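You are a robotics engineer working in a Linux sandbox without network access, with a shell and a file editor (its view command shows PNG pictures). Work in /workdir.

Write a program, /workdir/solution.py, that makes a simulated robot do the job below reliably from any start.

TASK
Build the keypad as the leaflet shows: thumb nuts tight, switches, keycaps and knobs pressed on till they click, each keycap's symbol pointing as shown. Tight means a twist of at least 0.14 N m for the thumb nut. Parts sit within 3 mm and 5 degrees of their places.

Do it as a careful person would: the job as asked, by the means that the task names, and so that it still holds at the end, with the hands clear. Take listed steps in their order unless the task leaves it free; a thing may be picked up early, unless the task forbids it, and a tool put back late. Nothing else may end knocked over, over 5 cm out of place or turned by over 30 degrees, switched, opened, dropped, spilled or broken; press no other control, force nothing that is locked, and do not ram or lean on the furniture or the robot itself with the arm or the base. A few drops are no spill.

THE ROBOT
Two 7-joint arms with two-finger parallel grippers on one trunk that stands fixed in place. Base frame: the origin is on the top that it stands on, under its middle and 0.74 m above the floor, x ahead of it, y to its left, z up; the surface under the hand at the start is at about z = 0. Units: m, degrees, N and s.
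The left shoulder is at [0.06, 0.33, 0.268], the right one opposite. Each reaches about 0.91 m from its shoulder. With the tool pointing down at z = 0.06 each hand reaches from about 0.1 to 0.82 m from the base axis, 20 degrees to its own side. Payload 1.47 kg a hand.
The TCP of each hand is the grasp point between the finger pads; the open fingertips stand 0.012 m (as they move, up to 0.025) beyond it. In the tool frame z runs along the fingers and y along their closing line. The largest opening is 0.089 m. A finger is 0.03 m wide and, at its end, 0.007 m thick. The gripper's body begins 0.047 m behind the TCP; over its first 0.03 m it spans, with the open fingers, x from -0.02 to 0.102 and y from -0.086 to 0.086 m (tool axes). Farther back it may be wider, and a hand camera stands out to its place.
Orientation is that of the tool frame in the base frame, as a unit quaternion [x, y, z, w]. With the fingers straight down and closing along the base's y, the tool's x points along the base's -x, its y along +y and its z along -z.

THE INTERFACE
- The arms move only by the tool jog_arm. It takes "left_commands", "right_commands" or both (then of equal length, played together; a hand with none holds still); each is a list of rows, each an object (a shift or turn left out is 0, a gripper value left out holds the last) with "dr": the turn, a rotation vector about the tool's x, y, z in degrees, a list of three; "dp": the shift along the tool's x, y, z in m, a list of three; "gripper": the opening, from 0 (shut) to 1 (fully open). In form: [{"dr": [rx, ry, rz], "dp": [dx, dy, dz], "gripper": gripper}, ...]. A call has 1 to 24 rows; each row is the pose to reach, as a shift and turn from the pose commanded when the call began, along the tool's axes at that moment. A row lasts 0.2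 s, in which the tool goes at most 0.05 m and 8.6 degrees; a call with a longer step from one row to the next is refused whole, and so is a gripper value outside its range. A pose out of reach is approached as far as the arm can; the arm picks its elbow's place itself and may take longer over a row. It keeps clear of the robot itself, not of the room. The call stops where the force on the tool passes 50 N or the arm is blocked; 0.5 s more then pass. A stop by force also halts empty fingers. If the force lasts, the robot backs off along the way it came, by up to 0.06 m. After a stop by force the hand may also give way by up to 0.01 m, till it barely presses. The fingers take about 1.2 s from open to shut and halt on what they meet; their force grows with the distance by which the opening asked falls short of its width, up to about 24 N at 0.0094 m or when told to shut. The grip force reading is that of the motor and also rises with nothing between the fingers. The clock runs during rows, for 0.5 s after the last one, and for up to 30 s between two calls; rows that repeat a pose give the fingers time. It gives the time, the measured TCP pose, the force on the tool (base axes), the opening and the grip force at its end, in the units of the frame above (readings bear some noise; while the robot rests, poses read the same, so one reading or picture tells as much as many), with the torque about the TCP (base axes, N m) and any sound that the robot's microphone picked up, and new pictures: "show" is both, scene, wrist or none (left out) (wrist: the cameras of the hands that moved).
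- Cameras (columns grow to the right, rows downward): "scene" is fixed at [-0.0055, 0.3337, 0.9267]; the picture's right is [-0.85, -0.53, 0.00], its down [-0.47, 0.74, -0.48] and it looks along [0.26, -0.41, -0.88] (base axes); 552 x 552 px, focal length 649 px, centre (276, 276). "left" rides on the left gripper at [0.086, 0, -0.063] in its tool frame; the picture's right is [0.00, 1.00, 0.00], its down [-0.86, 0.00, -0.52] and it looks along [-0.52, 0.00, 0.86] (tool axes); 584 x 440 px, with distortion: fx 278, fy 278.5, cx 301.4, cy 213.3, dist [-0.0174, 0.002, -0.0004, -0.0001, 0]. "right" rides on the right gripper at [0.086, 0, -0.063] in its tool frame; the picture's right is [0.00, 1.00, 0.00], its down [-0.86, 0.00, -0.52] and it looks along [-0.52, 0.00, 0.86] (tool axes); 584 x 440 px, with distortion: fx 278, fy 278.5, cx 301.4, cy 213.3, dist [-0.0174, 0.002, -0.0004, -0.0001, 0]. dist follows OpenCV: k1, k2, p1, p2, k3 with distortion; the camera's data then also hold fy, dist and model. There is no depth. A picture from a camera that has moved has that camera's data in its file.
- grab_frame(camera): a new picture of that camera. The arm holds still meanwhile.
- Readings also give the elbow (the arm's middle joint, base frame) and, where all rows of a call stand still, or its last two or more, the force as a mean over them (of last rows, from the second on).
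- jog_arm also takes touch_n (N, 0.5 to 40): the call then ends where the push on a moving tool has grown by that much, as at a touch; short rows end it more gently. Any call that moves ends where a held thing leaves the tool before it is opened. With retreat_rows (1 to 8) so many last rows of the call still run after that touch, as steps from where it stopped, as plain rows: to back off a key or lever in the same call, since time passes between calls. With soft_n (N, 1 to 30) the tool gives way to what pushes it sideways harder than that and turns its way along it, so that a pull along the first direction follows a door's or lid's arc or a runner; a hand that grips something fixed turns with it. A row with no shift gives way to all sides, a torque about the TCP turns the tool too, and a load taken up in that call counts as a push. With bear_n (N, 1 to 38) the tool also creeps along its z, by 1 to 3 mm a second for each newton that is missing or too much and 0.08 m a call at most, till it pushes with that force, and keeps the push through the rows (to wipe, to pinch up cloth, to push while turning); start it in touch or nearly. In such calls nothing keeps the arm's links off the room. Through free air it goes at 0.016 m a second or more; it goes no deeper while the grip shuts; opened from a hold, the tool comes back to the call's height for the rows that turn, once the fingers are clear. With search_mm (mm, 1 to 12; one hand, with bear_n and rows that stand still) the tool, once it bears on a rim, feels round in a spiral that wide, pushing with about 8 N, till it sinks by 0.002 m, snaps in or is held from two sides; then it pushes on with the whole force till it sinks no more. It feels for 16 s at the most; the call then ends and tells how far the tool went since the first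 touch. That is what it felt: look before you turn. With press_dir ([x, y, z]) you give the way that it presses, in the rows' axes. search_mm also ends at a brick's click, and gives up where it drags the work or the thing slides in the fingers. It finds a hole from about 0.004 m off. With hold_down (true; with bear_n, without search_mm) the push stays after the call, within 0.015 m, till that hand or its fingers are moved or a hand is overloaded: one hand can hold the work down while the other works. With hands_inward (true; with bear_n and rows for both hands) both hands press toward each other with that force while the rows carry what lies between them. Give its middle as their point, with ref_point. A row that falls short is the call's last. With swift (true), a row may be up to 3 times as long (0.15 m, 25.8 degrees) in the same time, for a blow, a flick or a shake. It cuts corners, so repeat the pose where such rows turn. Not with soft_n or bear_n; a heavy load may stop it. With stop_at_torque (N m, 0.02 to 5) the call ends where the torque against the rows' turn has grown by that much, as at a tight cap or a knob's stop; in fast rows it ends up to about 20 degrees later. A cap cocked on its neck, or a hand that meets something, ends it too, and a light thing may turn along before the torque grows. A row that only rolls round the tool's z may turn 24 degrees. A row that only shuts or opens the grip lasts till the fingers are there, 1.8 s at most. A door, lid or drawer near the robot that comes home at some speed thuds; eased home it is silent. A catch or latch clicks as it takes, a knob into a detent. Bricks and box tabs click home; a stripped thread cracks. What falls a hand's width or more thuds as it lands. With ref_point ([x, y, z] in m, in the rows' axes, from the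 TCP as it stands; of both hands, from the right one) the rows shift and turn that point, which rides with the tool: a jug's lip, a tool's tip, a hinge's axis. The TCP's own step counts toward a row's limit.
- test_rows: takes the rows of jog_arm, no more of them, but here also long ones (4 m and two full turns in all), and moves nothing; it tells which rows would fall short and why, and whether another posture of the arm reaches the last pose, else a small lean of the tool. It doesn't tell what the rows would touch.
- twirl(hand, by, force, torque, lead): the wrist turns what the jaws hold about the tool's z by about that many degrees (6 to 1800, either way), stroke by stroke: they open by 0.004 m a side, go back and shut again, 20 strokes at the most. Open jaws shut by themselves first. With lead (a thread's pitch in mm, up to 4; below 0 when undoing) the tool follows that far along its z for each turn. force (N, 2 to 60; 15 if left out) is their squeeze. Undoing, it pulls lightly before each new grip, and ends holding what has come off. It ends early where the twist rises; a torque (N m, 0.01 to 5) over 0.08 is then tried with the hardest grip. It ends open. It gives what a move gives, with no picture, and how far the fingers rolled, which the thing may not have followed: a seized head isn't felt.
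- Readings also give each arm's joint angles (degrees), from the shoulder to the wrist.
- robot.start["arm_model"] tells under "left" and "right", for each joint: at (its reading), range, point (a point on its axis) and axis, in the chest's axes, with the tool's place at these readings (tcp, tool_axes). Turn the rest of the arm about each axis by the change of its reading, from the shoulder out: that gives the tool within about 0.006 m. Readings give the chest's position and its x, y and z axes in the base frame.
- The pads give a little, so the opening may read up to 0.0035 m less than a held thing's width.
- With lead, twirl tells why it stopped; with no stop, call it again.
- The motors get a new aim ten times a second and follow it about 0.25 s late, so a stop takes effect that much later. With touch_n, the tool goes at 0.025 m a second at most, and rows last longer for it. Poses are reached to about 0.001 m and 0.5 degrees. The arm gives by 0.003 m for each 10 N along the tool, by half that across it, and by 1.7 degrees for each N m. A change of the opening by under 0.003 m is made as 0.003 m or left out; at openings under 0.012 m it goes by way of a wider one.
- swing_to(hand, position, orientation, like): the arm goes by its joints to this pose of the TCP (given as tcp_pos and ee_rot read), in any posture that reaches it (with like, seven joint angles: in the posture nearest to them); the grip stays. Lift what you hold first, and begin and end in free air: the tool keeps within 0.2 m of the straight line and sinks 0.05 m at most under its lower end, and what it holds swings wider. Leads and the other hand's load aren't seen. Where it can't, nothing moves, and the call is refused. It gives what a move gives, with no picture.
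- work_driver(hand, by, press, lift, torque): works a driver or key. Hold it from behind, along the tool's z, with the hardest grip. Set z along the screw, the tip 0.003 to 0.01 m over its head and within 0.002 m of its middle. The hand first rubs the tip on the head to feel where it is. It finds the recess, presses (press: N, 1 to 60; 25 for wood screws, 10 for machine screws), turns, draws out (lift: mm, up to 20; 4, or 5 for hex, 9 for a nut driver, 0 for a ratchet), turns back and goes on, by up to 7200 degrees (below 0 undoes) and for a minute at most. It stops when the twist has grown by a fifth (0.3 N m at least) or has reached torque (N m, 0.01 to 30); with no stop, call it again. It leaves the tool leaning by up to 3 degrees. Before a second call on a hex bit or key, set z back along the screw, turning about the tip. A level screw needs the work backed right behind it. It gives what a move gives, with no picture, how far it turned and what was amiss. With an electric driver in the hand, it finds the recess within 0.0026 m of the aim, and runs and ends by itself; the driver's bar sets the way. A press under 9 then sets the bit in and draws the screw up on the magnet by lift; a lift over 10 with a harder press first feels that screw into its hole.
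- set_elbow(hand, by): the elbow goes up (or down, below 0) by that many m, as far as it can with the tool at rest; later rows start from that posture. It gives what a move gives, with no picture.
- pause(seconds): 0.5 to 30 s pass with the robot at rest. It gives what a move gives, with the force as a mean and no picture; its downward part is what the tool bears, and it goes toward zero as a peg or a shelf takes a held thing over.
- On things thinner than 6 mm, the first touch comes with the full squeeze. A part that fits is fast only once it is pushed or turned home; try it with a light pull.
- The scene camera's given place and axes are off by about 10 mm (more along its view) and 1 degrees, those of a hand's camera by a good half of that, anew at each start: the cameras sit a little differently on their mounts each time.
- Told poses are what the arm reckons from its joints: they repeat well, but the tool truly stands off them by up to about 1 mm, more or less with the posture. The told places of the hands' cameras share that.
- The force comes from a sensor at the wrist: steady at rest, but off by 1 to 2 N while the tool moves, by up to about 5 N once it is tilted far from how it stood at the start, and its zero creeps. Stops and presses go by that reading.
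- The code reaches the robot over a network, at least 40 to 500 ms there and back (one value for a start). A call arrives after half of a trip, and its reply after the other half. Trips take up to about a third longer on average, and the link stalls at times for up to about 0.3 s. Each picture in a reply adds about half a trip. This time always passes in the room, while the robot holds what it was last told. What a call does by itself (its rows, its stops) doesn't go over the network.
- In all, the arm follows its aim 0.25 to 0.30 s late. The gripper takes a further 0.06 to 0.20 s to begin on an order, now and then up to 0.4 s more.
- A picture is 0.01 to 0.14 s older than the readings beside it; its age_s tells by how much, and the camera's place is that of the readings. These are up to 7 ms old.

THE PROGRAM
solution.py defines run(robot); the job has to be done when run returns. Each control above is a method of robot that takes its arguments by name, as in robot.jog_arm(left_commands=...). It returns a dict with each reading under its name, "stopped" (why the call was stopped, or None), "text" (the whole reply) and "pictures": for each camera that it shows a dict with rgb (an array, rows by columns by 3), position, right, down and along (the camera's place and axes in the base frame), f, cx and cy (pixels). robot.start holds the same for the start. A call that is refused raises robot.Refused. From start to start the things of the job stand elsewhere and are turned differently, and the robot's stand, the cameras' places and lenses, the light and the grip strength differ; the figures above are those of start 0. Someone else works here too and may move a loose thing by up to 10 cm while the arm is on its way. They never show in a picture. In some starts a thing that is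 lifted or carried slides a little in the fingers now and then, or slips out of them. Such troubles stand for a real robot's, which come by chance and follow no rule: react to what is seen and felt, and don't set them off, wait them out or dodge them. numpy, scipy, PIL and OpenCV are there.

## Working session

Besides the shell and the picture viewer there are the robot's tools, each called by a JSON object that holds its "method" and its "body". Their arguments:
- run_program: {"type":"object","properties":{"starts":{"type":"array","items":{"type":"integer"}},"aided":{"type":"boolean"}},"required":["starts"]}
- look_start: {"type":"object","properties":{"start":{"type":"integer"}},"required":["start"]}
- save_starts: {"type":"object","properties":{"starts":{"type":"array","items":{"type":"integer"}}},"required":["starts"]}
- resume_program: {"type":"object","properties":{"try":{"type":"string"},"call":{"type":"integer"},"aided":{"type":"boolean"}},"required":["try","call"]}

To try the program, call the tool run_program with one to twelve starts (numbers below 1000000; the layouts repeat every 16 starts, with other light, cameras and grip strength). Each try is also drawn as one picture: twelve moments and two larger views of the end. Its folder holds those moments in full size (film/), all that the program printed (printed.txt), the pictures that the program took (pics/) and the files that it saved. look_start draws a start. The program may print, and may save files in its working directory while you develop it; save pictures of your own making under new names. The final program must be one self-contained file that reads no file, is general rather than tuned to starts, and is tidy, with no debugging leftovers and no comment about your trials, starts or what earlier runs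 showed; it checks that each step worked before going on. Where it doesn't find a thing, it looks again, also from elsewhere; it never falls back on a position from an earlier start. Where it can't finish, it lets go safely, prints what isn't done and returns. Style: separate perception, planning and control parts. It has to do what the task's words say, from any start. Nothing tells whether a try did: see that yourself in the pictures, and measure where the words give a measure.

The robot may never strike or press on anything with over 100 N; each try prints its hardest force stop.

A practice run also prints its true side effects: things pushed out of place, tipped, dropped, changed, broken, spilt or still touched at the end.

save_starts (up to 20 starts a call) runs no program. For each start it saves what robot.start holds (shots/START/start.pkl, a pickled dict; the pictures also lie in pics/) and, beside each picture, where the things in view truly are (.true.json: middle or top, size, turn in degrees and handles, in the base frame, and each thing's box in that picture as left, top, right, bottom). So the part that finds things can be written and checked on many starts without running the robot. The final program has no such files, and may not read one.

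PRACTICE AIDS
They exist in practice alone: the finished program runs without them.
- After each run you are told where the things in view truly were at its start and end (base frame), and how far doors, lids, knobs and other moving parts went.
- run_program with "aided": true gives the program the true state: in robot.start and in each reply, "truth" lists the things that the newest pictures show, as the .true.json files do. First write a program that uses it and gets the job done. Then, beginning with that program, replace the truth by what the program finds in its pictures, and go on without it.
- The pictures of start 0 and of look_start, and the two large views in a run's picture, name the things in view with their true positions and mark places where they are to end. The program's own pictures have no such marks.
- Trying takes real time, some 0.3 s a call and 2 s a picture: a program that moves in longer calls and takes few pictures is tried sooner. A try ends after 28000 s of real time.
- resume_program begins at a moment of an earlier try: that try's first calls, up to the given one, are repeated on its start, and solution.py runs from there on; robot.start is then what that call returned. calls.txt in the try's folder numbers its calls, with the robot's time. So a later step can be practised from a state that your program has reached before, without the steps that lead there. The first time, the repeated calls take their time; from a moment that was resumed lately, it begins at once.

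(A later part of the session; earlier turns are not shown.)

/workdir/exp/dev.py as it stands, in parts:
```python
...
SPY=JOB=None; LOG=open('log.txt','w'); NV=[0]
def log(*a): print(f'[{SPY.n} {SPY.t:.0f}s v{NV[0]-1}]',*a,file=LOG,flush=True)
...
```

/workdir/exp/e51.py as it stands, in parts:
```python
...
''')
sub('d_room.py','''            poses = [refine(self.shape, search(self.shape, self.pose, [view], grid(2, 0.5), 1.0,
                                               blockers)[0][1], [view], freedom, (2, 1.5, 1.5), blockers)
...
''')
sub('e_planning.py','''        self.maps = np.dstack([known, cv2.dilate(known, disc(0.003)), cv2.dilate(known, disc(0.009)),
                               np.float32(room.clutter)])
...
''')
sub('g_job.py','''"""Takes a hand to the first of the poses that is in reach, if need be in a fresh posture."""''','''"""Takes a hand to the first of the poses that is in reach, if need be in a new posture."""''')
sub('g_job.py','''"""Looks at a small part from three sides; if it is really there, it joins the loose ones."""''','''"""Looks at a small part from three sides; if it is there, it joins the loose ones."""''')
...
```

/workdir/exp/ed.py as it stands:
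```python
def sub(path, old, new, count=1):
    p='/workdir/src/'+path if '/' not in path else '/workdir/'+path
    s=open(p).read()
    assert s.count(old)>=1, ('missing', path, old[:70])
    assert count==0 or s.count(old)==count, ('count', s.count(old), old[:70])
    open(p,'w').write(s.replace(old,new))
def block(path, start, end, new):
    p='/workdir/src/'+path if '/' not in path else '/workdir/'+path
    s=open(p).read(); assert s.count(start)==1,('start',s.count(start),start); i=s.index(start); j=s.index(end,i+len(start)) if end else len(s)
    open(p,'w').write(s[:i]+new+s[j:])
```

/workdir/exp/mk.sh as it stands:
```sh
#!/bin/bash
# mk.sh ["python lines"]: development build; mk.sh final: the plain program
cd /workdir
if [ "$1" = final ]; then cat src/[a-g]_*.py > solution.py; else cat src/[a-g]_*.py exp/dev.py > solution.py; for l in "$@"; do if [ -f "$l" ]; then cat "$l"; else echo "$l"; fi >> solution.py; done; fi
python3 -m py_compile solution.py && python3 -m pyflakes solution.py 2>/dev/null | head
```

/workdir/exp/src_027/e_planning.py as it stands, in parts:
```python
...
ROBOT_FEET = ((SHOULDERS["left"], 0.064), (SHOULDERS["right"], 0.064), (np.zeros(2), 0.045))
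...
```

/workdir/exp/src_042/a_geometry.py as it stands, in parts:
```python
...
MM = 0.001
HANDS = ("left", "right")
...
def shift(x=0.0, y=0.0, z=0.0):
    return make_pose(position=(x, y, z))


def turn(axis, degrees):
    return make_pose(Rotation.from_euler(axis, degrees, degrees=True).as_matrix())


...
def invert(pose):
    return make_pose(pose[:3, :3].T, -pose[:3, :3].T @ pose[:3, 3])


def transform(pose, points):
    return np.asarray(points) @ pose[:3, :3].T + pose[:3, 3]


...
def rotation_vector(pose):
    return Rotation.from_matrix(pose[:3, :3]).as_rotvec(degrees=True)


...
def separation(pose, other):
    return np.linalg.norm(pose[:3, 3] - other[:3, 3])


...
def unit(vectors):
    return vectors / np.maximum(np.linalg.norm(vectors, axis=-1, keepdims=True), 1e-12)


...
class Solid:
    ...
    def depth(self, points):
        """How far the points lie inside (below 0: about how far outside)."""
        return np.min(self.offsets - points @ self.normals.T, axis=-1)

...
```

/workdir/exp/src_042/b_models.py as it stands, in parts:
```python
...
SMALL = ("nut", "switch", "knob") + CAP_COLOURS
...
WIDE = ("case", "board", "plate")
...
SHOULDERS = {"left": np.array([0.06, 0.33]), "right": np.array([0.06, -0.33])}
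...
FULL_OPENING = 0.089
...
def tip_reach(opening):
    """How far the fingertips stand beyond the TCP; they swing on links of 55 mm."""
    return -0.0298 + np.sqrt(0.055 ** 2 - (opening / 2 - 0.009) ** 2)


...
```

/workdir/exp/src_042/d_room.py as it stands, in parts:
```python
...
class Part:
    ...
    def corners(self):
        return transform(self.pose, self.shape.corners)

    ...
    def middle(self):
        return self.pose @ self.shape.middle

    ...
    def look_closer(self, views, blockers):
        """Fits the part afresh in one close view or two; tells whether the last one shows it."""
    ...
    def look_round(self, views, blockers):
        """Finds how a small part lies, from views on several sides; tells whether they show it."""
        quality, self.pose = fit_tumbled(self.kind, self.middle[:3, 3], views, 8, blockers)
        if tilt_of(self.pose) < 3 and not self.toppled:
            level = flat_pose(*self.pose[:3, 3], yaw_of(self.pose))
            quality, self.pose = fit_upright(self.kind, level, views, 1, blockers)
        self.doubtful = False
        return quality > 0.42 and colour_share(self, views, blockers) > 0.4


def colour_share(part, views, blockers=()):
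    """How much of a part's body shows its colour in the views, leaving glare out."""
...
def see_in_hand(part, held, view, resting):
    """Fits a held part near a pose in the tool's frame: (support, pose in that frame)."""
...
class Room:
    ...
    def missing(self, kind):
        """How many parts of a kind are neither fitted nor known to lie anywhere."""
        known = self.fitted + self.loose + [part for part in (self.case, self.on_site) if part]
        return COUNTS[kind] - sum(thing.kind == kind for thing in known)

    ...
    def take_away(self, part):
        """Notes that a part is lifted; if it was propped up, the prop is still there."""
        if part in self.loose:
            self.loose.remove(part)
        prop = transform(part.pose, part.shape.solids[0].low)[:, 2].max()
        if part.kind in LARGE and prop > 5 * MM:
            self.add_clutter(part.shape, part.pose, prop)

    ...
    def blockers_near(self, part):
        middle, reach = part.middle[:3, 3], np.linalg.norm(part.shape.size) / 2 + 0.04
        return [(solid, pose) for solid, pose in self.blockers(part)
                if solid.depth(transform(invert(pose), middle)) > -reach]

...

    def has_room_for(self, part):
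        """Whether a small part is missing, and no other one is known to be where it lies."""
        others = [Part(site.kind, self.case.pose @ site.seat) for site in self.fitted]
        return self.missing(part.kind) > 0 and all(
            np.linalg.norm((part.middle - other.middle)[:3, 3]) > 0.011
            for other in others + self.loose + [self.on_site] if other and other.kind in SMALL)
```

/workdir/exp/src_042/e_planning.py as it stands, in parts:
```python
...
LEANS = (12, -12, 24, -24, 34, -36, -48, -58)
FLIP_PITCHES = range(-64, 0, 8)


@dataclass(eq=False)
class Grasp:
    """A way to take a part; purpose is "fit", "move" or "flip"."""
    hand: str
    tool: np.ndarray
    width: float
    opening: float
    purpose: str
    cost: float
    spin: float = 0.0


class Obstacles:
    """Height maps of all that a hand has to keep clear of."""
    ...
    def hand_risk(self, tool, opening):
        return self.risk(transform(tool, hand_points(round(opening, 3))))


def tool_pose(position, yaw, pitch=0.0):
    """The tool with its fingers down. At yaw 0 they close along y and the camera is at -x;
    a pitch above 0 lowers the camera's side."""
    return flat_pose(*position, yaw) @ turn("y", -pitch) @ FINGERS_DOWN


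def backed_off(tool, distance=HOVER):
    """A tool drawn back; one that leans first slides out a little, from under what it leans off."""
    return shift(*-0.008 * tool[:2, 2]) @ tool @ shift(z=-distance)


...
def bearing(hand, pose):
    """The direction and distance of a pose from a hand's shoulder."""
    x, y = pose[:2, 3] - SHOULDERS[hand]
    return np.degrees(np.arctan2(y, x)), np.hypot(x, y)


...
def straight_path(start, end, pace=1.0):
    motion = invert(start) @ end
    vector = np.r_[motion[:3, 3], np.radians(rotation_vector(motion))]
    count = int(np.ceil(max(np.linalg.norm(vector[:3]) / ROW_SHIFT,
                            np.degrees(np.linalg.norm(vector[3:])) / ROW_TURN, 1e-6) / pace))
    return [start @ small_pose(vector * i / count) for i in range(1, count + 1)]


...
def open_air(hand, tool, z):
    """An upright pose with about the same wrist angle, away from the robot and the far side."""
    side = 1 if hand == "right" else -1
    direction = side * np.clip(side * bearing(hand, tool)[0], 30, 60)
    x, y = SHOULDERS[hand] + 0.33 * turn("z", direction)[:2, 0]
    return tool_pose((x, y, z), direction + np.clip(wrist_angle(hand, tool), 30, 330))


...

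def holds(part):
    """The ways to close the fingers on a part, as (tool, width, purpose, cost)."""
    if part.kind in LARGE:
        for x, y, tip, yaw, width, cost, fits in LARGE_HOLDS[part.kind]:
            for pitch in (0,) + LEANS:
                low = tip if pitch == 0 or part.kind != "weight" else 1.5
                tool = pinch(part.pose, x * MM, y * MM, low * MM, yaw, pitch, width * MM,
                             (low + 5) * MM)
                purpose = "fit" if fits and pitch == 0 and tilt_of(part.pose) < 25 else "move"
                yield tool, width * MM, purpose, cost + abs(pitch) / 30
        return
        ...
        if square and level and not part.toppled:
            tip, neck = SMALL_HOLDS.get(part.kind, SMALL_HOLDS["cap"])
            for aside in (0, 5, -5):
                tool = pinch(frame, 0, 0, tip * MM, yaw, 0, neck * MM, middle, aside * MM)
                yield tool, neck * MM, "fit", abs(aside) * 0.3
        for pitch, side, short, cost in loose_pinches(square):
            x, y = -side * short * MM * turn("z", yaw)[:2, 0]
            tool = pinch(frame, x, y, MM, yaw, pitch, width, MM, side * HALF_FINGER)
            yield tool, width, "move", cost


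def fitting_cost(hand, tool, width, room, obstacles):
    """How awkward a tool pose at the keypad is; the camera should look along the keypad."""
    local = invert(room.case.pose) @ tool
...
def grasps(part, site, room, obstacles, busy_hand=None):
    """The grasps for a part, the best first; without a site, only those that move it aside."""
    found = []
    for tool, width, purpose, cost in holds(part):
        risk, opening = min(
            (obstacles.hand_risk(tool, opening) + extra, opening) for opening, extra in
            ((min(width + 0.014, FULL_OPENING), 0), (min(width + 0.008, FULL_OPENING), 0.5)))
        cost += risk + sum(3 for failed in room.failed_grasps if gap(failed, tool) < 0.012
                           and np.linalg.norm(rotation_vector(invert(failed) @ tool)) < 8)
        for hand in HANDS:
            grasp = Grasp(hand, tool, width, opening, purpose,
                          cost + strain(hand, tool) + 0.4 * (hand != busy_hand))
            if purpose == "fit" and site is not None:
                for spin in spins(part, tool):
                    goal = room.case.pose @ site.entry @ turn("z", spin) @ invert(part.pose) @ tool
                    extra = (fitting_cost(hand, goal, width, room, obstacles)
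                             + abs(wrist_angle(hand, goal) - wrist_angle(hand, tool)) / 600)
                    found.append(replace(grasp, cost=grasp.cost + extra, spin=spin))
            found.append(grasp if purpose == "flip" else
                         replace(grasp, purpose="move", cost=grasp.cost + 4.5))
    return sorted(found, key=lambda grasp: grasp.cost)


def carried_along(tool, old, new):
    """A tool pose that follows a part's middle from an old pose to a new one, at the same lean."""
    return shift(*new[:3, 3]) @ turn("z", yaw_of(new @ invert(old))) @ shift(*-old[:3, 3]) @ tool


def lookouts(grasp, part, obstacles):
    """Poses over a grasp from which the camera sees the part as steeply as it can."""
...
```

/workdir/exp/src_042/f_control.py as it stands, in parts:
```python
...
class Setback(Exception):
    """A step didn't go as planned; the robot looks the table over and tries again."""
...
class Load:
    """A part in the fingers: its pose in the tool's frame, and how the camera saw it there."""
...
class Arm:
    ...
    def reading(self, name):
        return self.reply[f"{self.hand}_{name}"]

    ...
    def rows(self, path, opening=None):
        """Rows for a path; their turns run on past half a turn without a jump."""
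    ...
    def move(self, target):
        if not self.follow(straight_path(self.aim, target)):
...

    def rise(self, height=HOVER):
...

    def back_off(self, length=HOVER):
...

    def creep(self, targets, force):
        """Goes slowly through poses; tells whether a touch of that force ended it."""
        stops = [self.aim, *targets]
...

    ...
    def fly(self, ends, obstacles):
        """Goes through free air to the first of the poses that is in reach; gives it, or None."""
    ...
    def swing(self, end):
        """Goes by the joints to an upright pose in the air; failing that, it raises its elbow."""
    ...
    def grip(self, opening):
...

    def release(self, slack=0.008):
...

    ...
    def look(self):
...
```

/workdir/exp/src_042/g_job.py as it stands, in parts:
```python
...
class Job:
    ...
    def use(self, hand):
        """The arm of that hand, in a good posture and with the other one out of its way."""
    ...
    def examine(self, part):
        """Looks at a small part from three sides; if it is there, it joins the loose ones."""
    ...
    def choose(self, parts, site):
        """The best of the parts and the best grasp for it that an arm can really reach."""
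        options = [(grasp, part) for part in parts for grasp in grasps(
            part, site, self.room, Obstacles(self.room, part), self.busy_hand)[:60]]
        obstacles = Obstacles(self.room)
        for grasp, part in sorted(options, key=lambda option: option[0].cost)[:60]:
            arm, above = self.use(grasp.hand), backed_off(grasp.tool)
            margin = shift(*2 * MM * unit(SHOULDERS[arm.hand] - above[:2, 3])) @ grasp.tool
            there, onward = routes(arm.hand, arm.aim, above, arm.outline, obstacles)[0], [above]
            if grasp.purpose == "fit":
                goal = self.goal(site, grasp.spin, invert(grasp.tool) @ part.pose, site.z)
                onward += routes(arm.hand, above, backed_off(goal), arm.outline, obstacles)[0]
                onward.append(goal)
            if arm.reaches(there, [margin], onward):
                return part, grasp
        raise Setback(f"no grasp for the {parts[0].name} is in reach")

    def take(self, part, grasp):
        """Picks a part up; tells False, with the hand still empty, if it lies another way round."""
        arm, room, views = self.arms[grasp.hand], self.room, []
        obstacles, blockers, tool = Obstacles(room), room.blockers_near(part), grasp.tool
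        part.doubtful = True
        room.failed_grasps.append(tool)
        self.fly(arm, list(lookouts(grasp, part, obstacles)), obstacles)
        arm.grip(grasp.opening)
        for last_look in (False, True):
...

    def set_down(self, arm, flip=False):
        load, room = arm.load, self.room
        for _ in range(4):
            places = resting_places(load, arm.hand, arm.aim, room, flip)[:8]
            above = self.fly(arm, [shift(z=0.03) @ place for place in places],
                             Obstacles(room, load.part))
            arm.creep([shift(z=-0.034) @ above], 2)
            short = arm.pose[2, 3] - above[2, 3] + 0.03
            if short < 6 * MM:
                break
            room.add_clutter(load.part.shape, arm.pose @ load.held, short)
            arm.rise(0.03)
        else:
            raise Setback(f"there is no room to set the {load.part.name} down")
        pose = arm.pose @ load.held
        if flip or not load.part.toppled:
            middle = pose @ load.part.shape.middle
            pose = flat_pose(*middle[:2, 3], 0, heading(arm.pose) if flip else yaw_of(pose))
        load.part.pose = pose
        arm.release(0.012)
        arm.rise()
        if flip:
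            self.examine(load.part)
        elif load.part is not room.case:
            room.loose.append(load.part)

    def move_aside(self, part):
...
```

View /workdir/v/a.png

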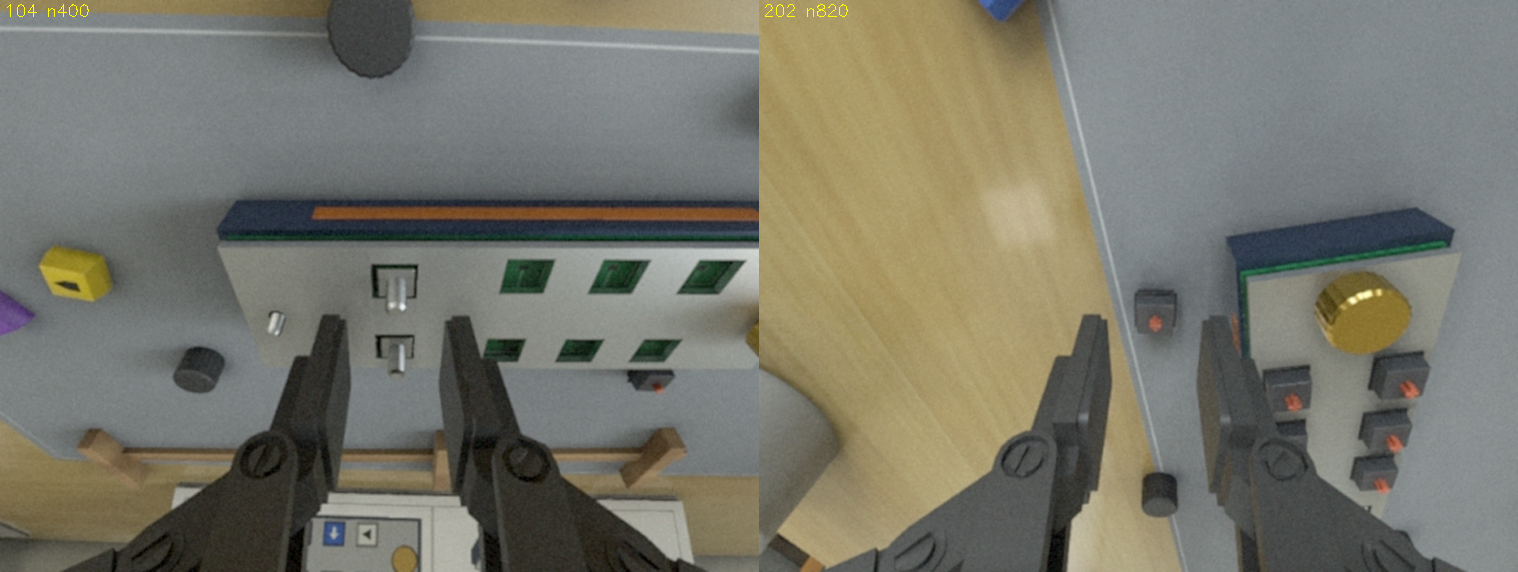

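```bash
cd /workdir && cat > exp/x_probe.py <<'E'
def _probe(job):
    def probe(_):
        arm=job.arms['right']; job.stale=False
        def pose(r,z,az,lean,roll):
            x,y=SHOULDERS['right']+r*MM*turn('z',az)[:2,0]
            e=tool_pose((x,y,z*MM),az,-lean)
            return e@shift((7 if roll%180 else 15)*MM,0,-tip_reach(0))@turn('z',roll)
        def limit(z,az,lean,roll,opening=None):
            lo,hi=40,150; txt=''
            for _ in range(6):
                m=(lo+hi)/2; p=pose(m,z,az,lean,roll)
                t=SPY.r.test_rows(**arm.rows(straight_path(arm.aim,p,4)+[p],opening))['text']
                if 'every row is in reach' in t: hi=m
                else: lo=m; txt=t
            return round(hi),re.sub(r'\s+',' ',txt)[35:100]
        arm.swing(open_air('right',pose(200,100,57,56,90),0.22))
        for roll in (90,-90,-15):
            ok=arm.fly([pose(200,120,57,56,roll)],Obstacles(job.room)); log('ROLL',roll,ok is not None,arm.reading('joint angles'))
            arm.grip(FULL_OPENING); log(' open',limit(12,57,56,roll)); log(' open, asked shut',limit(12,57,56,roll,0))
            arm.grip(0)
            for lean in (45,56,62,70):
                for z in (6,12): log(' shut',lean,z,limit(z,57,lean,roll))
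    job.stale=False
    job.steps=lambda:[('p',probe,None)]
EXPERIMENT=_probe
E
exp/mk.sh ATTEMPTS=1 exp/x_probe.py
```

```text
(no output)
```

{"method": "run_program", "body": {"starts": [48], "aided": true}}

```text
start 48: the program ran to its end; ended at 128 s after 198 calls; force stops 0; side effects: none; picture: runs/043_start48/film.png
truly, at the start (base frame, m): keypad case middle [0.28, -0.07, 0.017], turned -84.0 degrees; brass weight middle [0.102, 0.217, 0.005], turned -28.0 degrees; circuit board middle [0.422, -0.161, 0.027], turned 80.0 degrees; switch plate middle [0.44, -0.163, 0.016], turned -89.0 degrees; thumb nut middle [0.362, -0.013, 0.007], turned 139.0 degrees; thumb nut middle [0.197, -0.23, 0.007], turned 1.0 degrees; key switch middle [0.369, 0.049, 0.008], turned -96.0 degrees; key switch middle [0.151, -0.056, 0.008], turned 3.0 degrees; key switch middle [0.375, 0.257, 0.008], turned -97.0 degrees; key switch middle [0.196, -0.059, 0.008], turned -4.0 degrees; key switch middle [0.207, 0.239, 0.008], turned -131.0 degrees; key switch middle [0.232, 0.101, 0.008], turned 145.0 degrees; red keycap middle [0.374, -0.082, 0.006], turned 68.0 degrees; green keycap middle [0.104, -0.261, 0.006], turned 126.0 degrees; yellow keycap middle [0.286, -0.209, 0.006], turned 85.0 degrees; white keycap middle [0.369, -0.3, 0.006], turned 14.0 degrees
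truly, at the end (base frame, m): keypad case middle [0.28, -0.07, 0.017], turned -84.0 degrees; brass weight middle [0.102, 0.217, 0.005], turned -28.0 degrees; circuit board middle [0.422, -0.161, 0.027], turned 80.0 degrees; switch plate middle [0.44, -0.163, 0.016], turned -89.0 degrees; thumb nut middle [0.362, -0.013, 0.007], turned 139.0 degrees; thumb nut middle [0.197, -0.23, 0.007], turned 1.0 degrees; key switch middle [0.369, 0.049, 0.008], turned -96.0 degrees; key switch middle [0.151, -0.056, 0.008], turned 3.0 degrees; key switch middle [0.375, 0.257, 0.008], turned -97.0 degrees; key switch middle [0.196, -0.059, 0.008], turned -4.0 degrees; key switch middle [0.207, 0.239, 0.008], turned -131.0 degrees; key switch middle [0.232, 0.101, 0.008], turned 145.0 degrees; red keycap middle [0.374, -0.082, 0.006], turned 68.0 degrees; green keycap middle [0.104, -0.261, 0.006], turned 126.0 degrees; yellow keycap middle [0.286, -0.209, 0.006], turned 85.0 degrees; white keycap middle [0.369, -0.3, 0.006], turned 14.0 degrees
The keypad is built.
```

```bash
cd /workdir && cut -c1-200 runs/043_start48/log.txt
```

```text
[0 0s v-1] STEP 0 probe None call 0
[1 2s v-1]    swing r {} z 220.0 F [0.3, -0.4, 0.1] w 88.8  []
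[3 6s v-1] ROLL 90 True [55.9, 8.8, 1.0, 130.4, -0.1, 96.8, -90.1]
[4 7s v-1]  open (98, "(row 1: the arm would meet the robot's body; short by 0.003 m and")
[4 7s v-1]  open, asked shut (98, "(row 1: the arm would meet the robot's body; short by 0.003 m and")
[5 15s v-1]  shut 45 6 (78, " 2 (row 1: the arm would meet the robot's body; short by 0.011 m ")
[5 15s v-1]  shut 45 12 (83, " 2 (row 1: the arm would meet the robot's body; short by 0.004 m ")
[5 15s v-1]  shut 56 6 (73, " 2 (row 1: the arm would meet the robot's body; short by 0.013 m ")
[5 15s v-1]  shut 56 12 (80, " 2 (row 1: the arm would meet the robot's body; short by 0.004 m ")
[5 15s v-1]  shut 62 6 (71, " 2 (row 1: the arm would meet the robot's body; short by 0.012 m ")
[5 15s v-1]  shut 62 12 (76, " 2 (row 1: the arm would meet the robot's body; short by 0.005 m ")
[5 15s v-1]  shut 70 6 (68, "(row 1: the arm would meet the robot's body; short by 0.012 m and")
[5 15s v-1]  shut 70 12 (74, "(row 1: the arm would meet the robot's body; short by 0.004 m and")
[8 46s v-1] ROLL -90 True [-7.6, 21.6, 66.9, 130.2, -10.6, 98.4, 105.8]
[9 48s v-1]  open (98, "(row 1: the arm would meet the robot's body; short by 0.003 m and")
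[9 48s v-1]  open, asked shut (98, "(row 1: the arm would meet the robot's body; short by 0.003 m and")
[10 56s v-1]  shut 45 6 (78, " 2 (row 1: the arm would meet the robot's body; short by 0.011 m ")
[10 56s v-1]  shut 45 12 (83, " 2 (row 1: the arm would meet the robot's body; short by 0.004 m ")
[10 56s v-1]  shut 56 6 (74, " 2 (row 1: the arm would meet the robot's body; short by 0.011 m ")
[10 56s v-1]  shut 56 12 (80, "(row 1: the arm would meet the robot's body; short by 0.004 m and")
[10 56s v-1]  shut 62 6 (71, " 2 (row 1: the arm would meet the robot's body; short by 0.012 m ")
[10 56s v-1]  shut 62 12 (76, " 2 (row 1: the arm would meet the robot's body; short by 0.005 m ")
[10 56s v-1]  shut 70 6 (68, " 2 (row 1: the arm would meet the robot's body; short by 0.014 m ")
[10 56s v-1]  shut 70 12 (74, "(row 1: the arm would meet the robot's body; short by 0.004 m and")
[12 84s v-1] ROLL -15 True [-54.1, -26.3, 108.2, 129.9, 13.1, 99.4, 145.5]
[13 86s v-1]  open (59, " 2 (row 1: the arm would meet the robot's body; short by 0.006 m ")
[13 86s v-1]  open, asked shut (59, " 2 (row 1: the arm would meet the robot's body; short by 0.006 m ")
[14 94s v-1]  shut 45 6 (81, " 2 (row 1: the arm would meet the robot's body; short by 0.014 m ")
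[14 94s v-1]  shut 45 12 (86, " 2 (row 1: the arm would meet the robot's body; short by 0.009 m ")
[14 94s v-1]  shut 56 6 (80, " 2 (row 1: the arm would meet the robot's body; short by 0.014 m ")
[14 94s v-1]  shut 56 12 (86, " 2 (row 1: the arm would meet the robot's body; short by 0.004 m ")
[14 94s v-1]  shut 62 6 (78, " 2 (row 1: the arm would meet the robot's body; short by 0.014 m ")
[14 94s v-1]  shut 62 12 (85, " 2 (row 1: the arm would meet the robot's body; short by 0.005 m ")
[14 94s v-1]  shut 70 6 (76, " 2 (row 1: the arm would meet the robot's body; short by 0.013 m ")
[14 94s v-1]  shut 70 12 (81, " 2 (row 1: the arm would meet the robot's body; short by 0.006 m ")
[18 128s v-1] END real 115 cpu 2
```

```bash
cd /workdir/exp && cat > e52.py <<'E'
from ed import *
sub('e_planning.py','''FLIP_PITCHES = range(-64, 0, 8)
''','''FLIP_PITCHES = range(-64, 0, 8)
RAKE_PITCH, RAKE_STROKE = -60, 0.07
''')
sub('e_planning.py','''"""A way to take a part; purpose is "fit", "move" or "flip"."""''','''"""A way to get at a part; purpose is "fit", "move", "flip" or "rake"."""''')
sub('e_planning.py','''def holds(part):
    """The ways to close the fingers on a part, as (tool, width, purpose, cost)."""
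''','''def rakes(part):
    """Ways to lay the shut fingers over a small part at the robot's feet, as (tool, cost)."""
    foot, radius = min(ROBOT_FEET, key=lambda foot: math.dist(foot[0], part.middle[:2, 3]))
    x, y = part.middle[:2, 3] - foot
    if np.hypot(x, y) < radius + 0.045:
        above = shift(*part.middle[:2, 3], part.corners[:, 2].max() + 1.5 * MM)
        for aside, roll, short in itertools.product((0, 25, -25), (90, -90), (-6, -1, 4)):
            frame = above @ turn("z", np.degrees(np.arctan2(y, x)) + aside)
            edge = frame @ tool_pose((short * MM, 0, 0), 0, RAKE_PITCH)
            yield edge @ shift(7 * MM, 0, -tip_reach(0)) @ turn("z", roll), abs(aside) / 20 + short


def raked(tool, share=1.0):
    """A leaning tool, drawn along the table by a share of the stroke that rakes a part out."""
    return shift(*-share * RAKE_STROKE * unit(tool[:2, 2])) @ tool


def holds(part):
    """The ways to set the fingers on a part, as (tool, width, purpose, cost)."""
''')
sub('e_planning.py','''            yield tool, width, "move", cost

''','''            yield tool, width, "move", cost
    for tool, cost in rakes(part):
        yield tool, 0.0, "rake", 10 + cost

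''')
sub('e_planning.py','''        risk, opening = min(
            (obstacles.hand_risk(tool, opening) + extra, opening) for opening, extra in
            ((min(width + 0.014, FULL_OPENING), 0), (min(width + 0.008, FULL_OPENING), 0.5)))
''','''        if purpose == "rake":
            stroke = [shift(z=-0.008) @ raked(tool, share) for share in np.linspace(0, 1, 5)]
            risk, opening = max(obstacles.hand_risk(pose, 0) for pose in stroke), 0.0
        else:
            risk, opening = min((obstacles.hand_risk(tool, width + slack) + extra, width + slack)
                                for slack, extra in ((0.014, 0), (0.008, 0.5)))
''')
sub('e_planning.py','''            found.append(grasp if purpose == "flip" else''','''            found.append(grasp if purpose in ("flip", "rake") else''')
sub('g_job.py','''            arm, above = self.use(grasp.hand), backed_off(grasp.tool)
''','''            arm, above = self.use(grasp.hand), backed_off(grasp.tool)
            if abs(arm.opening - grasp.opening) > 2 * MM:
                arm.grip(grasp.opening)
''')
block('g_job.py','''    def take(self, part, grasp):''','''    def set_down(''','''    def approach(self, arm, part, grasp):
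        """Takes the hand close to a part, with two looks at it on the way.

        Gives the grasp's tool pose for the part as it is seen; None if it lies another way round.
        """
        room, views, tool = self.room, [], grasp.tool
        obstacles, blockers = Obstacles(room), room.blockers_near(part)
        self.fly(arm, list(lookouts(grasp, part, obstacles)), obstacles)
        for last_look in (False, True):
            before = part.middle
            views.append(arm.look())
            if not part.look_closer(views, blockers):
                room.mirages.append((part.kind, before))
                raise Setback(f"the {part.name} isn't where it was")
            if np.linalg.norm(rotation_vector(invert(before) @ part.middle)) > 25:
                return None
            tool = carried_along(tool, before, part.middle)
            if not last_look:
                arm.move(backed_off(tool))
                if arm.creep([backed_off(tool, 0.02)], 5):
                    raise Setback(f"something is in the way of the hand at the {part.name}")
        return tool

    def pick_up(self, arm, part, grasp):
        if arm.creep([backed_off(grasp.tool, 0.017), backed_off(grasp.tool, 0), grasp.tool], 4):
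            if separation(arm.pose, grasp.tool) > 3 * MM:
                raise Setback(f"something is in the way of the fingers at the {part.name}")
            arm.rise(0.7 * MM)
        arm.grip(0)
        if not 0.6 * grasp.width < arm.opening < grasp.width + 3 * MM:
            arm.release(0.012)
            raise Setback(f"the fingers didn't close on the {part.name}")
        held = invert(grasp.tool) @ part.pose
        held[:3, 3] += (invert(arm.pose) @ grasp.tool)[:3, 3] * (1, 0, 1)
        quality, seen = see_in_hand(part, held, arm.look(), resting=True)
        if quality < 0.3 and grasp.purpose == "fit":
            arm.release(0.012)
            raise Setback(f"the {part.name} doesn't sit right in the fingers")
        arm.load = Load(part, arm.opening, seen if part.kind in WIDE else held, seen)
        self.room.take_away(part)

    def rake(self, arm, part, grasp):
        """Reaches over a part as far as the arm can, bears on it lightly and draws it out."""
        arm.creep([backed_off(grasp.tool, 0), grasp.tool, grasp.tool @ shift(z=0.008)], 3)
        arm.creep([shift(z=-6 * MM) @ arm.aim], 3)
        start, bearing_down = arm.pose, shift(z=-0.7 * MM) @ arm.aim
        arm.creep([bearing_down, raked(bearing_down)], 12)
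        part.pose = shift(*(arm.pose - start)[:2, 3]) @ part.pose
        self.room.take_away(part)
        arm.rise(0.03)
        self.examine(part)

    def take(self, part, grasp):
        """Goes for a part; tells False if the hand is still empty, as the part now lies otherwise."""
        arm, part.doubtful = self.arms[grasp.hand], True
        self.room.failed_grasps.append(grasp.tool)
        tool = self.approach(arm, part, grasp)
        if tool is not None:
            handle = self.rake if grasp.purpose == "rake" else self.pick_up
            handle(arm, part, replace(grasp, tool=tool))
        self.room.failed_grasps.pop()
        if arm.load:
            arm.back_off()
        return arm.load is not None

''')
block('d_room.py','''    def has_room_for(self, part):''',None,'''    def has_room_for(self, part):
        """Whether a small part is missing, and nothing else is known to be where it lies."""
        return self.missing(part.kind) > 0 and all(
            solid.depth(transform(invert(pose), part.middle[:3, 3])) < -2 * MM
            for solid, pose in self.blockers())
''')
sub('d_room.py','''        return quality > 0.42 and colour_share(self, views, blockers) > 0.4
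''','''        colour = colour_share(self, views, blockers)
        return colour > 0.4 and quality + 0.2 * colour > 0.52
''')
E
python3 e52.py; cat > x_rake.py <<'E'
def _rake(job):
    room=job.room
    g=globals(); H=holds; FEET=ROBOT_FEET
    def only(part):
        g['ROBOT_FEET']=[(f,r+0.03) for f,r in FEET]
        out=[(t,0.0,'rake',c) for t,c in rakes(part)]; g['ROBOT_FEET']=FEET
        return out
    def near(_):
        while True:
            P=[p for p in room.loose if p.kind in SMALL and min(bearing(h,p.pose)[1] for h in HANDS)<0.135]
            if not P: return
            log('NEAR',P[0].kind,[np.array(bearing(h,P[0].pose))*(1,1e3) for h in HANDS],'natural',[(x.purpose,round(x.cost,1)) for x in grasps(P[0],None,room,Obstacles(room,P[0]))[:40:6]])
            g['holds']=only
            try: job.move_aside(P[0])
            finally: g['holds']=H
    job.steps=lambda:[('near',near,None)]
EXPERIMENT=_rake
E
cd .. && exp/mk.sh ATTEMPTS=3 exp/x_rake.py; awk 'length>100{print FILENAME":"FNR": "length": "$0}' src/*.py
```

```text
src/g_job.py:202: 102:         """Goes for a part; tells False if the hand is still empty, as the part now lies otherwise."""
```

{"method": "run_program", "body": {"starts": [48,53,61,59,58,55], "aided": true}}

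```text
start 48: the program ran to its end; ended at 183 s after 89 calls; force stops 0; side effects: none; picture: runs/044_start48/film.png
truly, at the start (base frame, m): keypad case middle [0.28, -0.07, 0.017], turned -84.0 degrees; brass weight middle [0.102, 0.217, 0.005], turned -28.0 degrees; circuit board middle [0.422, -0.161, 0.027], turned 80.0 degrees; switch plate middle [0.44, -0.163, 0.016], turned -89.0 degrees; thumb nut middle [0.362, -0.013, 0.007], turned 139.0 degrees; thumb nut middle [0.197, -0.23, 0.007], turned 1.0 degrees; key switch middle [0.369, 0.049, 0.008], turned -96.0 degrees; key switch middle [0.151, -0.056, 0.008], turned 3.0 degrees; key switch middle [0.375, 0.257, 0.008], turned -97.0 degrees; key switch middle [0.196, -0.059, 0.008], turned -4.0 degrees; key switch middle [0.207, 0.239, 0.008], turned -131.0 degrees; key switch middle [0.232, 0.101, 0.008], turned 145.0 degrees; red keycap middle [0.374, -0.082, 0.006], turned 68.0 degrees; green keycap middle [0.104, -0.261, 0.006], turned 126.0 degrees; yellow keycap middle [0.286, -0.209, 0.006], turned 85.0 degrees; white keycap middle [0.369, -0.3, 0.006], turned 14.0 degrees
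truly, at the end (base frame, m): keypad case middle [0.28, -0.07, 0.017], turned -84.0 degrees; brass weight middle [0.102, 0.217, 0.005], turned -28.0 degrees; circuit board middle [0.422, -0.161, 0.027], turned 80.0 degrees; switch plate middle [0.44, -0.163, 0.016], turned -89.0 degrees; thumb nut middle [0.362, -0.013, 0.007], turned 139.0 degrees; thumb nut middle [0.197, -0.23, 0.007], turned 1.0 degrees; key switch middle [0.369, 0.049, 0.008], turned -96.0 degrees; key switch middle [0.151, -0.056, 0.008], turned 3.0 degrees; key switch middle [0.375, 0.257, 0.008], turned -97.0 degrees; key switch middle [0.196, -0.059, 0.008], turned -4.0 degrees; key switch middle [0.207, 0.239, 0.008], turned -131.0 degrees; key switch middle [0.232, 0.101, 0.008], turned 145.0 degrees; red keycap middle [0.374, -0.082, 0.006], turned 68.0 degrees; green keycap middle [0.131, -0.217, 0.006], turned 127.0 degrees; yellow keycap middle [0.286, -0.209, 0.006], turned 85.0 degrees; white keycap middle [0.369, -0.3, 0.006], turned 14.0 degrees
The keypad is built.

start 53: the program ran to its end; ended at 150 s after 81 calls; force stops 0; side effects: none; picture: runs/044_start53/film.png
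truly, at the start (base frame, m): keypad case middle [0.14, 0.106, 0.017], turned 63.0 degrees; brass weight middle [0.265, 0.214, 0.005], turned -115.0 degrees; circuit board middle [0.426, 0.238, 0.02], turned 120.0 degrees; switch plate middle [0.436, -0.105, 0.016], turned -90.0 degrees; thumb nut middle [0.362, -0.095, 0.007], turned 59.0 degrees; thumb nut middle [0.243, 0.031, 0.007], turned -14.0 degrees; key switch middle [0.36, 0.0, 0.008], turned 89.0 degrees; key switch middle [0.127, -0.047, 0.008], turned 89.0 degrees; key switch middle [0.338, -0.204, 0.008], turned -65.0 degrees; key switch middle [0.28, 0.338, 0.008], turned 5.0 degrees; key switch middle [0.292, 0.041, 0.008], turned -13.0 degrees; red keycap middle [0.449, -0.254, 0.006], turned 115.0 degrees; green keycap middle [0.275, -0.16, 0.006], turned -128.0 degrees; yellow keycap middle [0.432, -0.322, 0.006], turned 28.0 degrees; white keycap middle [0.231, -0.116, 0.006], turned 84.0 degrees; blue keycap middle [0.321, -0.258, 0.006], turned -5.0 degrees
truly, at the end (base frame, m): keypad case middle [0.14, 0.106, 0.017], turned 63.0 degrees; brass weight middle [0.265, 0.214, 0.005], turned -115.0 degrees; circuit board middle [0.426, 0.238, 0.02], turned 120.0 degrees; switch plate middle [0.436, -0.105, 0.016], turned -90.0 degrees; thumb nut middle [0.362, -0.095, 0.007], turned 59.0 degrees; thumb nut middle [0.243, 0.031, 0.007], turned -14.0 degrees; key switch middle [0.165, 0.325, 0.008], turned -94.0 degrees; key switch middle [0.36, 0.0, 0.008], turned 89.0 degrees; key switch middle [0.127, -0.047, 0.008], turned 89.0 degrees; key switch middle [0.338, -0.204, 0.008], turned -65.0 degrees; key switch middle [0.28, 0.338, 0.008], turned 5.0 degrees; key switch middle [0.292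, 0.041, 0.008], turned -13.0 degrees; red keycap middle [0.449, -0.254, 0.006], turned 115.0 degrees; green keycap middle [0.275, -0.16, 0.006], turned -128.0 degrees; yellow keycap middle [0.432, -0.322, 0.006], turned 28.0 degrees; white keycap middle [0.231, -0.116, 0.006], turned 84.0 degrees
The keypad is built.

start 61: the program ran to its end; ended at 114 s after 86 calls; force stops 0; side effects: none; picture: runs/044_start61/film.png
truly, at the start (base frame, m): keypad case middle [0.245, 0.01, 0.017], turned -90.0 degrees; brass weight middle [0.098, 0.111, 0.005], turned -47.0 degrees; circuit board middle [0.336, 0.095, 0.018], turned 69.0 degrees; switch plate middle [0.386, -0.106, 0.016], turned -90.0 degrees; thumb nut middle [0.282, -0.138, 0.007], turned -29.0 degrees; thumb nut middle [0.157, -0.094, 0.007], turned -163.0 degrees; key switch middle [0.008, 0.089, 0.008], turned -106.0 degrees; key switch middle [0.103, -0.047, 0.008], turned -128.0 degrees; key switch middle [0.265, 0.203, 0.008], turned 69.0 degrees; key switch middle [0.072, 0.019, 0.008], turned -157.0 degrees; key switch middle [0.15, 0.182, 0.008], turned -117.0 degrees; key switch middle [0.174, 0.126, 0.008], turned 130.0 degrees; red keycap middle [0.164, 0.055, 0.006], turned -165.0 degrees; green keycap middle [0.122, -0.265, 0.006], turned 29.0 degrees; white keycap middle [0.471, -0.23, 0.006], turned 26.0 degrees; blue keycap middle [0.263, 0.15, 0.006], turned 55.0 degrees
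truly, at the end (base frame, m): keypad case middle [0.245, 0.01, 0.017], turned -90.0 degrees; brass weight middle [0.098, 0.111, 0.005], turned -47.0 degrees; circuit board middle [0.336, 0.095, 0.018], turned 69.0 degrees; switch plate middle [0.386, -0.106, 0.016], turned -90.0 degrees; thumb nut middle [0.282, -0.138, 0.007], turned -29.0 degrees; thumb nut middle [0.157, -0.094, 0.007], turned -163.0 degrees; key switch middle [0.008, 0.089, 0.008], turned -106.0 degrees; key switch middle [0.103, -0.047, 0.008], turned -128.0 degrees; key switch middle [0.265, 0.203, 0.008], turned 69.0 degrees; key switch middle [0.072, 0.019, 0.008], turned -157.0 degrees; key switch middle [0.15, 0.182, 0.008], turned -117.0 degrees; key switch middle [0.174, 0.126, 0.008], turned 130.0 degrees; red keycap middle [0.164, 0.055, 0.006], turned -165.0 degrees; green keycap middle [0.166, -0.215, 0.006], turned 29.0 degrees; white keycap middle [0.471, -0.23, 0.006], turned 26.0 degrees; blue keycap middle [0.263, 0.15, 0.006], turned 55.0 degrees
The keypad is built.

start 59: the program ran to its end; ended at 197 s after 99 calls; force stops 0; side effects: none; picture: runs/044_start59/film.png
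truly, at the start (base frame, m): keypad case middle [0.315, -0.074, 0.017], turned -89.0 degrees; brass weight middle [0.379, 0.177, 0.005], turned -90.0 degrees; circuit board middle [0.385, 0.201, 0.019], turned -7.0 degrees; switch plate middle [0.435, -0.155, 0.016], turned -90.0 degrees; thumb nut middle [0.427, -0.294, 0.007], turned 57.0 degrees; thumb nut middle [0.23, -0.213, 0.007], turned 17.0 degrees; key switch middle [0.368, 0.089, 0.008], turned -14.0 degrees; key switch middle [0.249, 0.247, 0.008], turned 84.0 degrees; key switch middle [0.212, 0.224, 0.008], turned 177.0 degrees; key switch middle [0.321, -0.199, 0.008], turned 107.0 degrees; key switch middle [0.104, -0.02, 0.008], turned -54.0 degrees; key switch middle [0.31, 0.099, 0.008], turned 5.0 degrees; red keycap middle [0.36, -0.299, 0.006], turned 38.0 degrees; green keycap middle [0.163, -0.314, 0.006], turned 155.0 degrees; yellow keycap middle [0.495, -0.061, 0.006], turned 101.0 degrees; white keycap middle [0.088, -0.231, 0.006], turned 147.0 degrees
truly, at the end (base frame, m): keypad case middle [0.315, -0.074, 0.017], turned -89.0 degrees; brass weight middle [0.379, 0.177, 0.005], turned -90.0 degrees; circuit board middle [0.385, 0.201, 0.019], turned -7.0 degrees; switch plate middle [0.435, -0.155, 0.016], turned -90.0 degrees; thumb nut middle [0.427, -0.294, 0.007], turned 57.0 degrees; thumb nut middle [0.23, -0.213, 0.007], turned 17.0 degrees; key switch middle [0.368, 0.089, 0.008], turned -14.0 degrees; key switch middle [0.249, 0.247, 0.008], turned 84.0 degrees; key switch middle [0.212, 0.224, 0.008], turned 177.0 degrees; key switch middle [0.321, -0.199, 0.008], turned 107.0 degrees; key switch middle [0.104, -0.02, 0.008], turned -54.0 degrees; key switch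 middle [0.31, 0.099, 0.008], turned 5.0 degrees; red keycap middle [0.36, -0.299, 0.006], turned 38.0 degrees; green keycap middle [0.161, -0.316, 0.006], turned 155.0 degrees; yellow keycap middle [0.495, -0.061, 0.006], turned 101.0 degrees; white keycap middle [0.104, -0.165, 0.006], turned 147.0 degrees
The keypad is built.

start 58: the program ran to its end; ended at 197 s after 107 calls; force stops 0; side effects: none; picture: runs/044_start58/film.png
truly, at the start (base frame, m): keypad case middle [0.304, -0.13, 0.017], turned -89.0 degrees; brass weight middle [0.341, 0.097, 0.005], turned 5.0 degrees; circuit board middle [0.161, 0.061, 0.01], turned -126.0 degrees; switch plate middle [0.435, -0.205, 0.016], turned -90.0 degrees; thumb nut middle [0.197, -0.084, 0.007], turned -128.0 degrees; key switch middle [0.306, -0.304, 0.008], turned -48.0 degrees; key switch middle [0.374, -0.072, 0.008], turned -44.0 degrees; key switch middle [0.264, 0.062, 0.008], turned -88.0 degrees; key switch middle [0.29, 0.018, 0.008], turned -114.0 degrees; key switch middle [0.104, 0.198, 0.008], turned 161.0 degrees; key switch middle [0.267, 0.152, 0.008], turned 1.0 degrees; red keycap middle [0.433, -0.404, 0.006], turned 35.0 degrees; green keycap middle [0.145, -0.195, 0.006], turned 129.0 degrees; yellow keycap middle [0.358, -0.34, 0.006], turned -61.0 degrees; blue keycap middle [0.107, -0.061, 0.006], turned 154.0 degrees; purple keycap middle [0.366, -0.213, 0.006], turned -155.0 degrees
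truly, at the end (base frame, m): keypad case middle [0.304, -0.13, 0.017], turned -89.0 degrees; brass weight middle [0.341, 0.097, 0.005], turned 5.0 degrees; circuit board middle [0.161, 0.061, 0.01], turned -126.0 degrees; switch plate middle [0.435, -0.205, 0.016], turned -90.0 degrees; thumb nut middle [0.219, -0.315, 0.007], turned -77.0 degrees; thumb nut middle [0.197, -0.084, 0.007], turned -128.0 degrees; key switch middle [0.306, -0.304, 0.008], turned -48.0 degrees; key switch middle [0.374, -0.072, 0.008], turned -44.0 degrees; key switch middle [0.264, 0.062, 0.008], turned -88.0 degrees; key switch middle [0.29, 0.018, 0.008], turned -114.0 degrees; key switch middle [0.104, 0.198, 0.008], turned 161.0 degrees; key switch middle [0.267, 0.152, 0.008], turned 1.0 degrees; red keycap middle [0.433, -0.404, 0.006], turned 35.0 degrees; green keycap middle [0.145, -0.195, 0.006], turned 129.0 degrees; yellow keycap middle [0.358, -0.34, 0.006], turned -61.0 degrees; white keycap middle [0.199, -0.406, 0.006], turned 21.0 degrees
The keypad is built.

start 55: the program ran to its end; ended at 142 s after 79 calls; force stops 0; side effects: none; picture: runs/044_start55/film.png
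truly, at the start (base frame, m): keypad case middle [0.259, 0.045, 0.017], turned -87.0 degrees; brass weight middle [0.155, 0.214, 0.005], turned 173.0 degrees; circuit board middle [0.374, 0.331, 0.01], turned 13.0 degrees; switch plate middle [0.385, -0.055, 0.016], turned -90.0 degrees; thumb nut middle [0.062, -0.157, 0.007], turned 24.0 degrees; thumb nut middle [0.157, -0.106, 0.007], turned -128.0 degrees; key switch middle [0.321, 0.095, 0.008], turned -62.0 degrees; key switch middle [0.32, 0.051, 0.008], turned 167.0 degrees; key switch middle [0.262, 0.197, 0.008], turned 126.0 degrees; key switch middle [0.263, 0.249, 0.008], turned -48.0 degrees; key switch middle [0.299, 0.354, 0.008], turned -76.0 degrees; key switch middle [0.078, 0.163, 0.008], turned -166.0 degrees; red keycap middle [0.112, -0.033, 0.006], turned 31.0 degrees; green keycap middle [0.376, -0.25, 0.006], turned -161.0 degrees; yellow keycap middle [0.095, -0.102, 0.006], turned 101.0 degrees; white keycap middle [0.162, 0.047, 0.006], turned -130.0 degrees
truly, at the end (base frame, m): keypad case middle [0.259, 0.045, 0.017], turned -87.0 degrees; brass weight middle [0.155, 0.214, 0.005], turned 173.0 degrees; circuit board middle [0.374, 0.331, 0.01], turned 13.0 degrees; switch plate middle [0.385, -0.055, 0.016], turned -90.0 degrees; thumb nut middle [0.062, -0.157, 0.007], turned 24.0 degrees; thumb nut middle [0.157, -0.106, 0.007], turned -128.0 degrees; key switch middle [0.321, 0.095, 0.008], turned -62.0 degrees; key switch middle [0.32, 0.051, 0.008], turned 167.0 degrees; key switch middle [0.262, 0.197, 0.008], turned 126.0 degrees; key switch middle [0.263, 0.249, 0.008], turned -48.0 degrees; key switch middle [0.299, 0.354, 0.008], turned -76.0 degrees; key switch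 middle [0.078, 0.163, 0.008], turned -166.0 degrees; red keycap middle [0.112, -0.033, 0.006], turned 31.0 degrees; green keycap middle [0.376, -0.25, 0.006], turned -161.0 degrees; yellow keycap middle [0.095, -0.102, 0.006], turned 101.0 degrees; white keycap middle [0.162, 0.047, 0.006], turned -130.0 degrees
The keypad is built.
```

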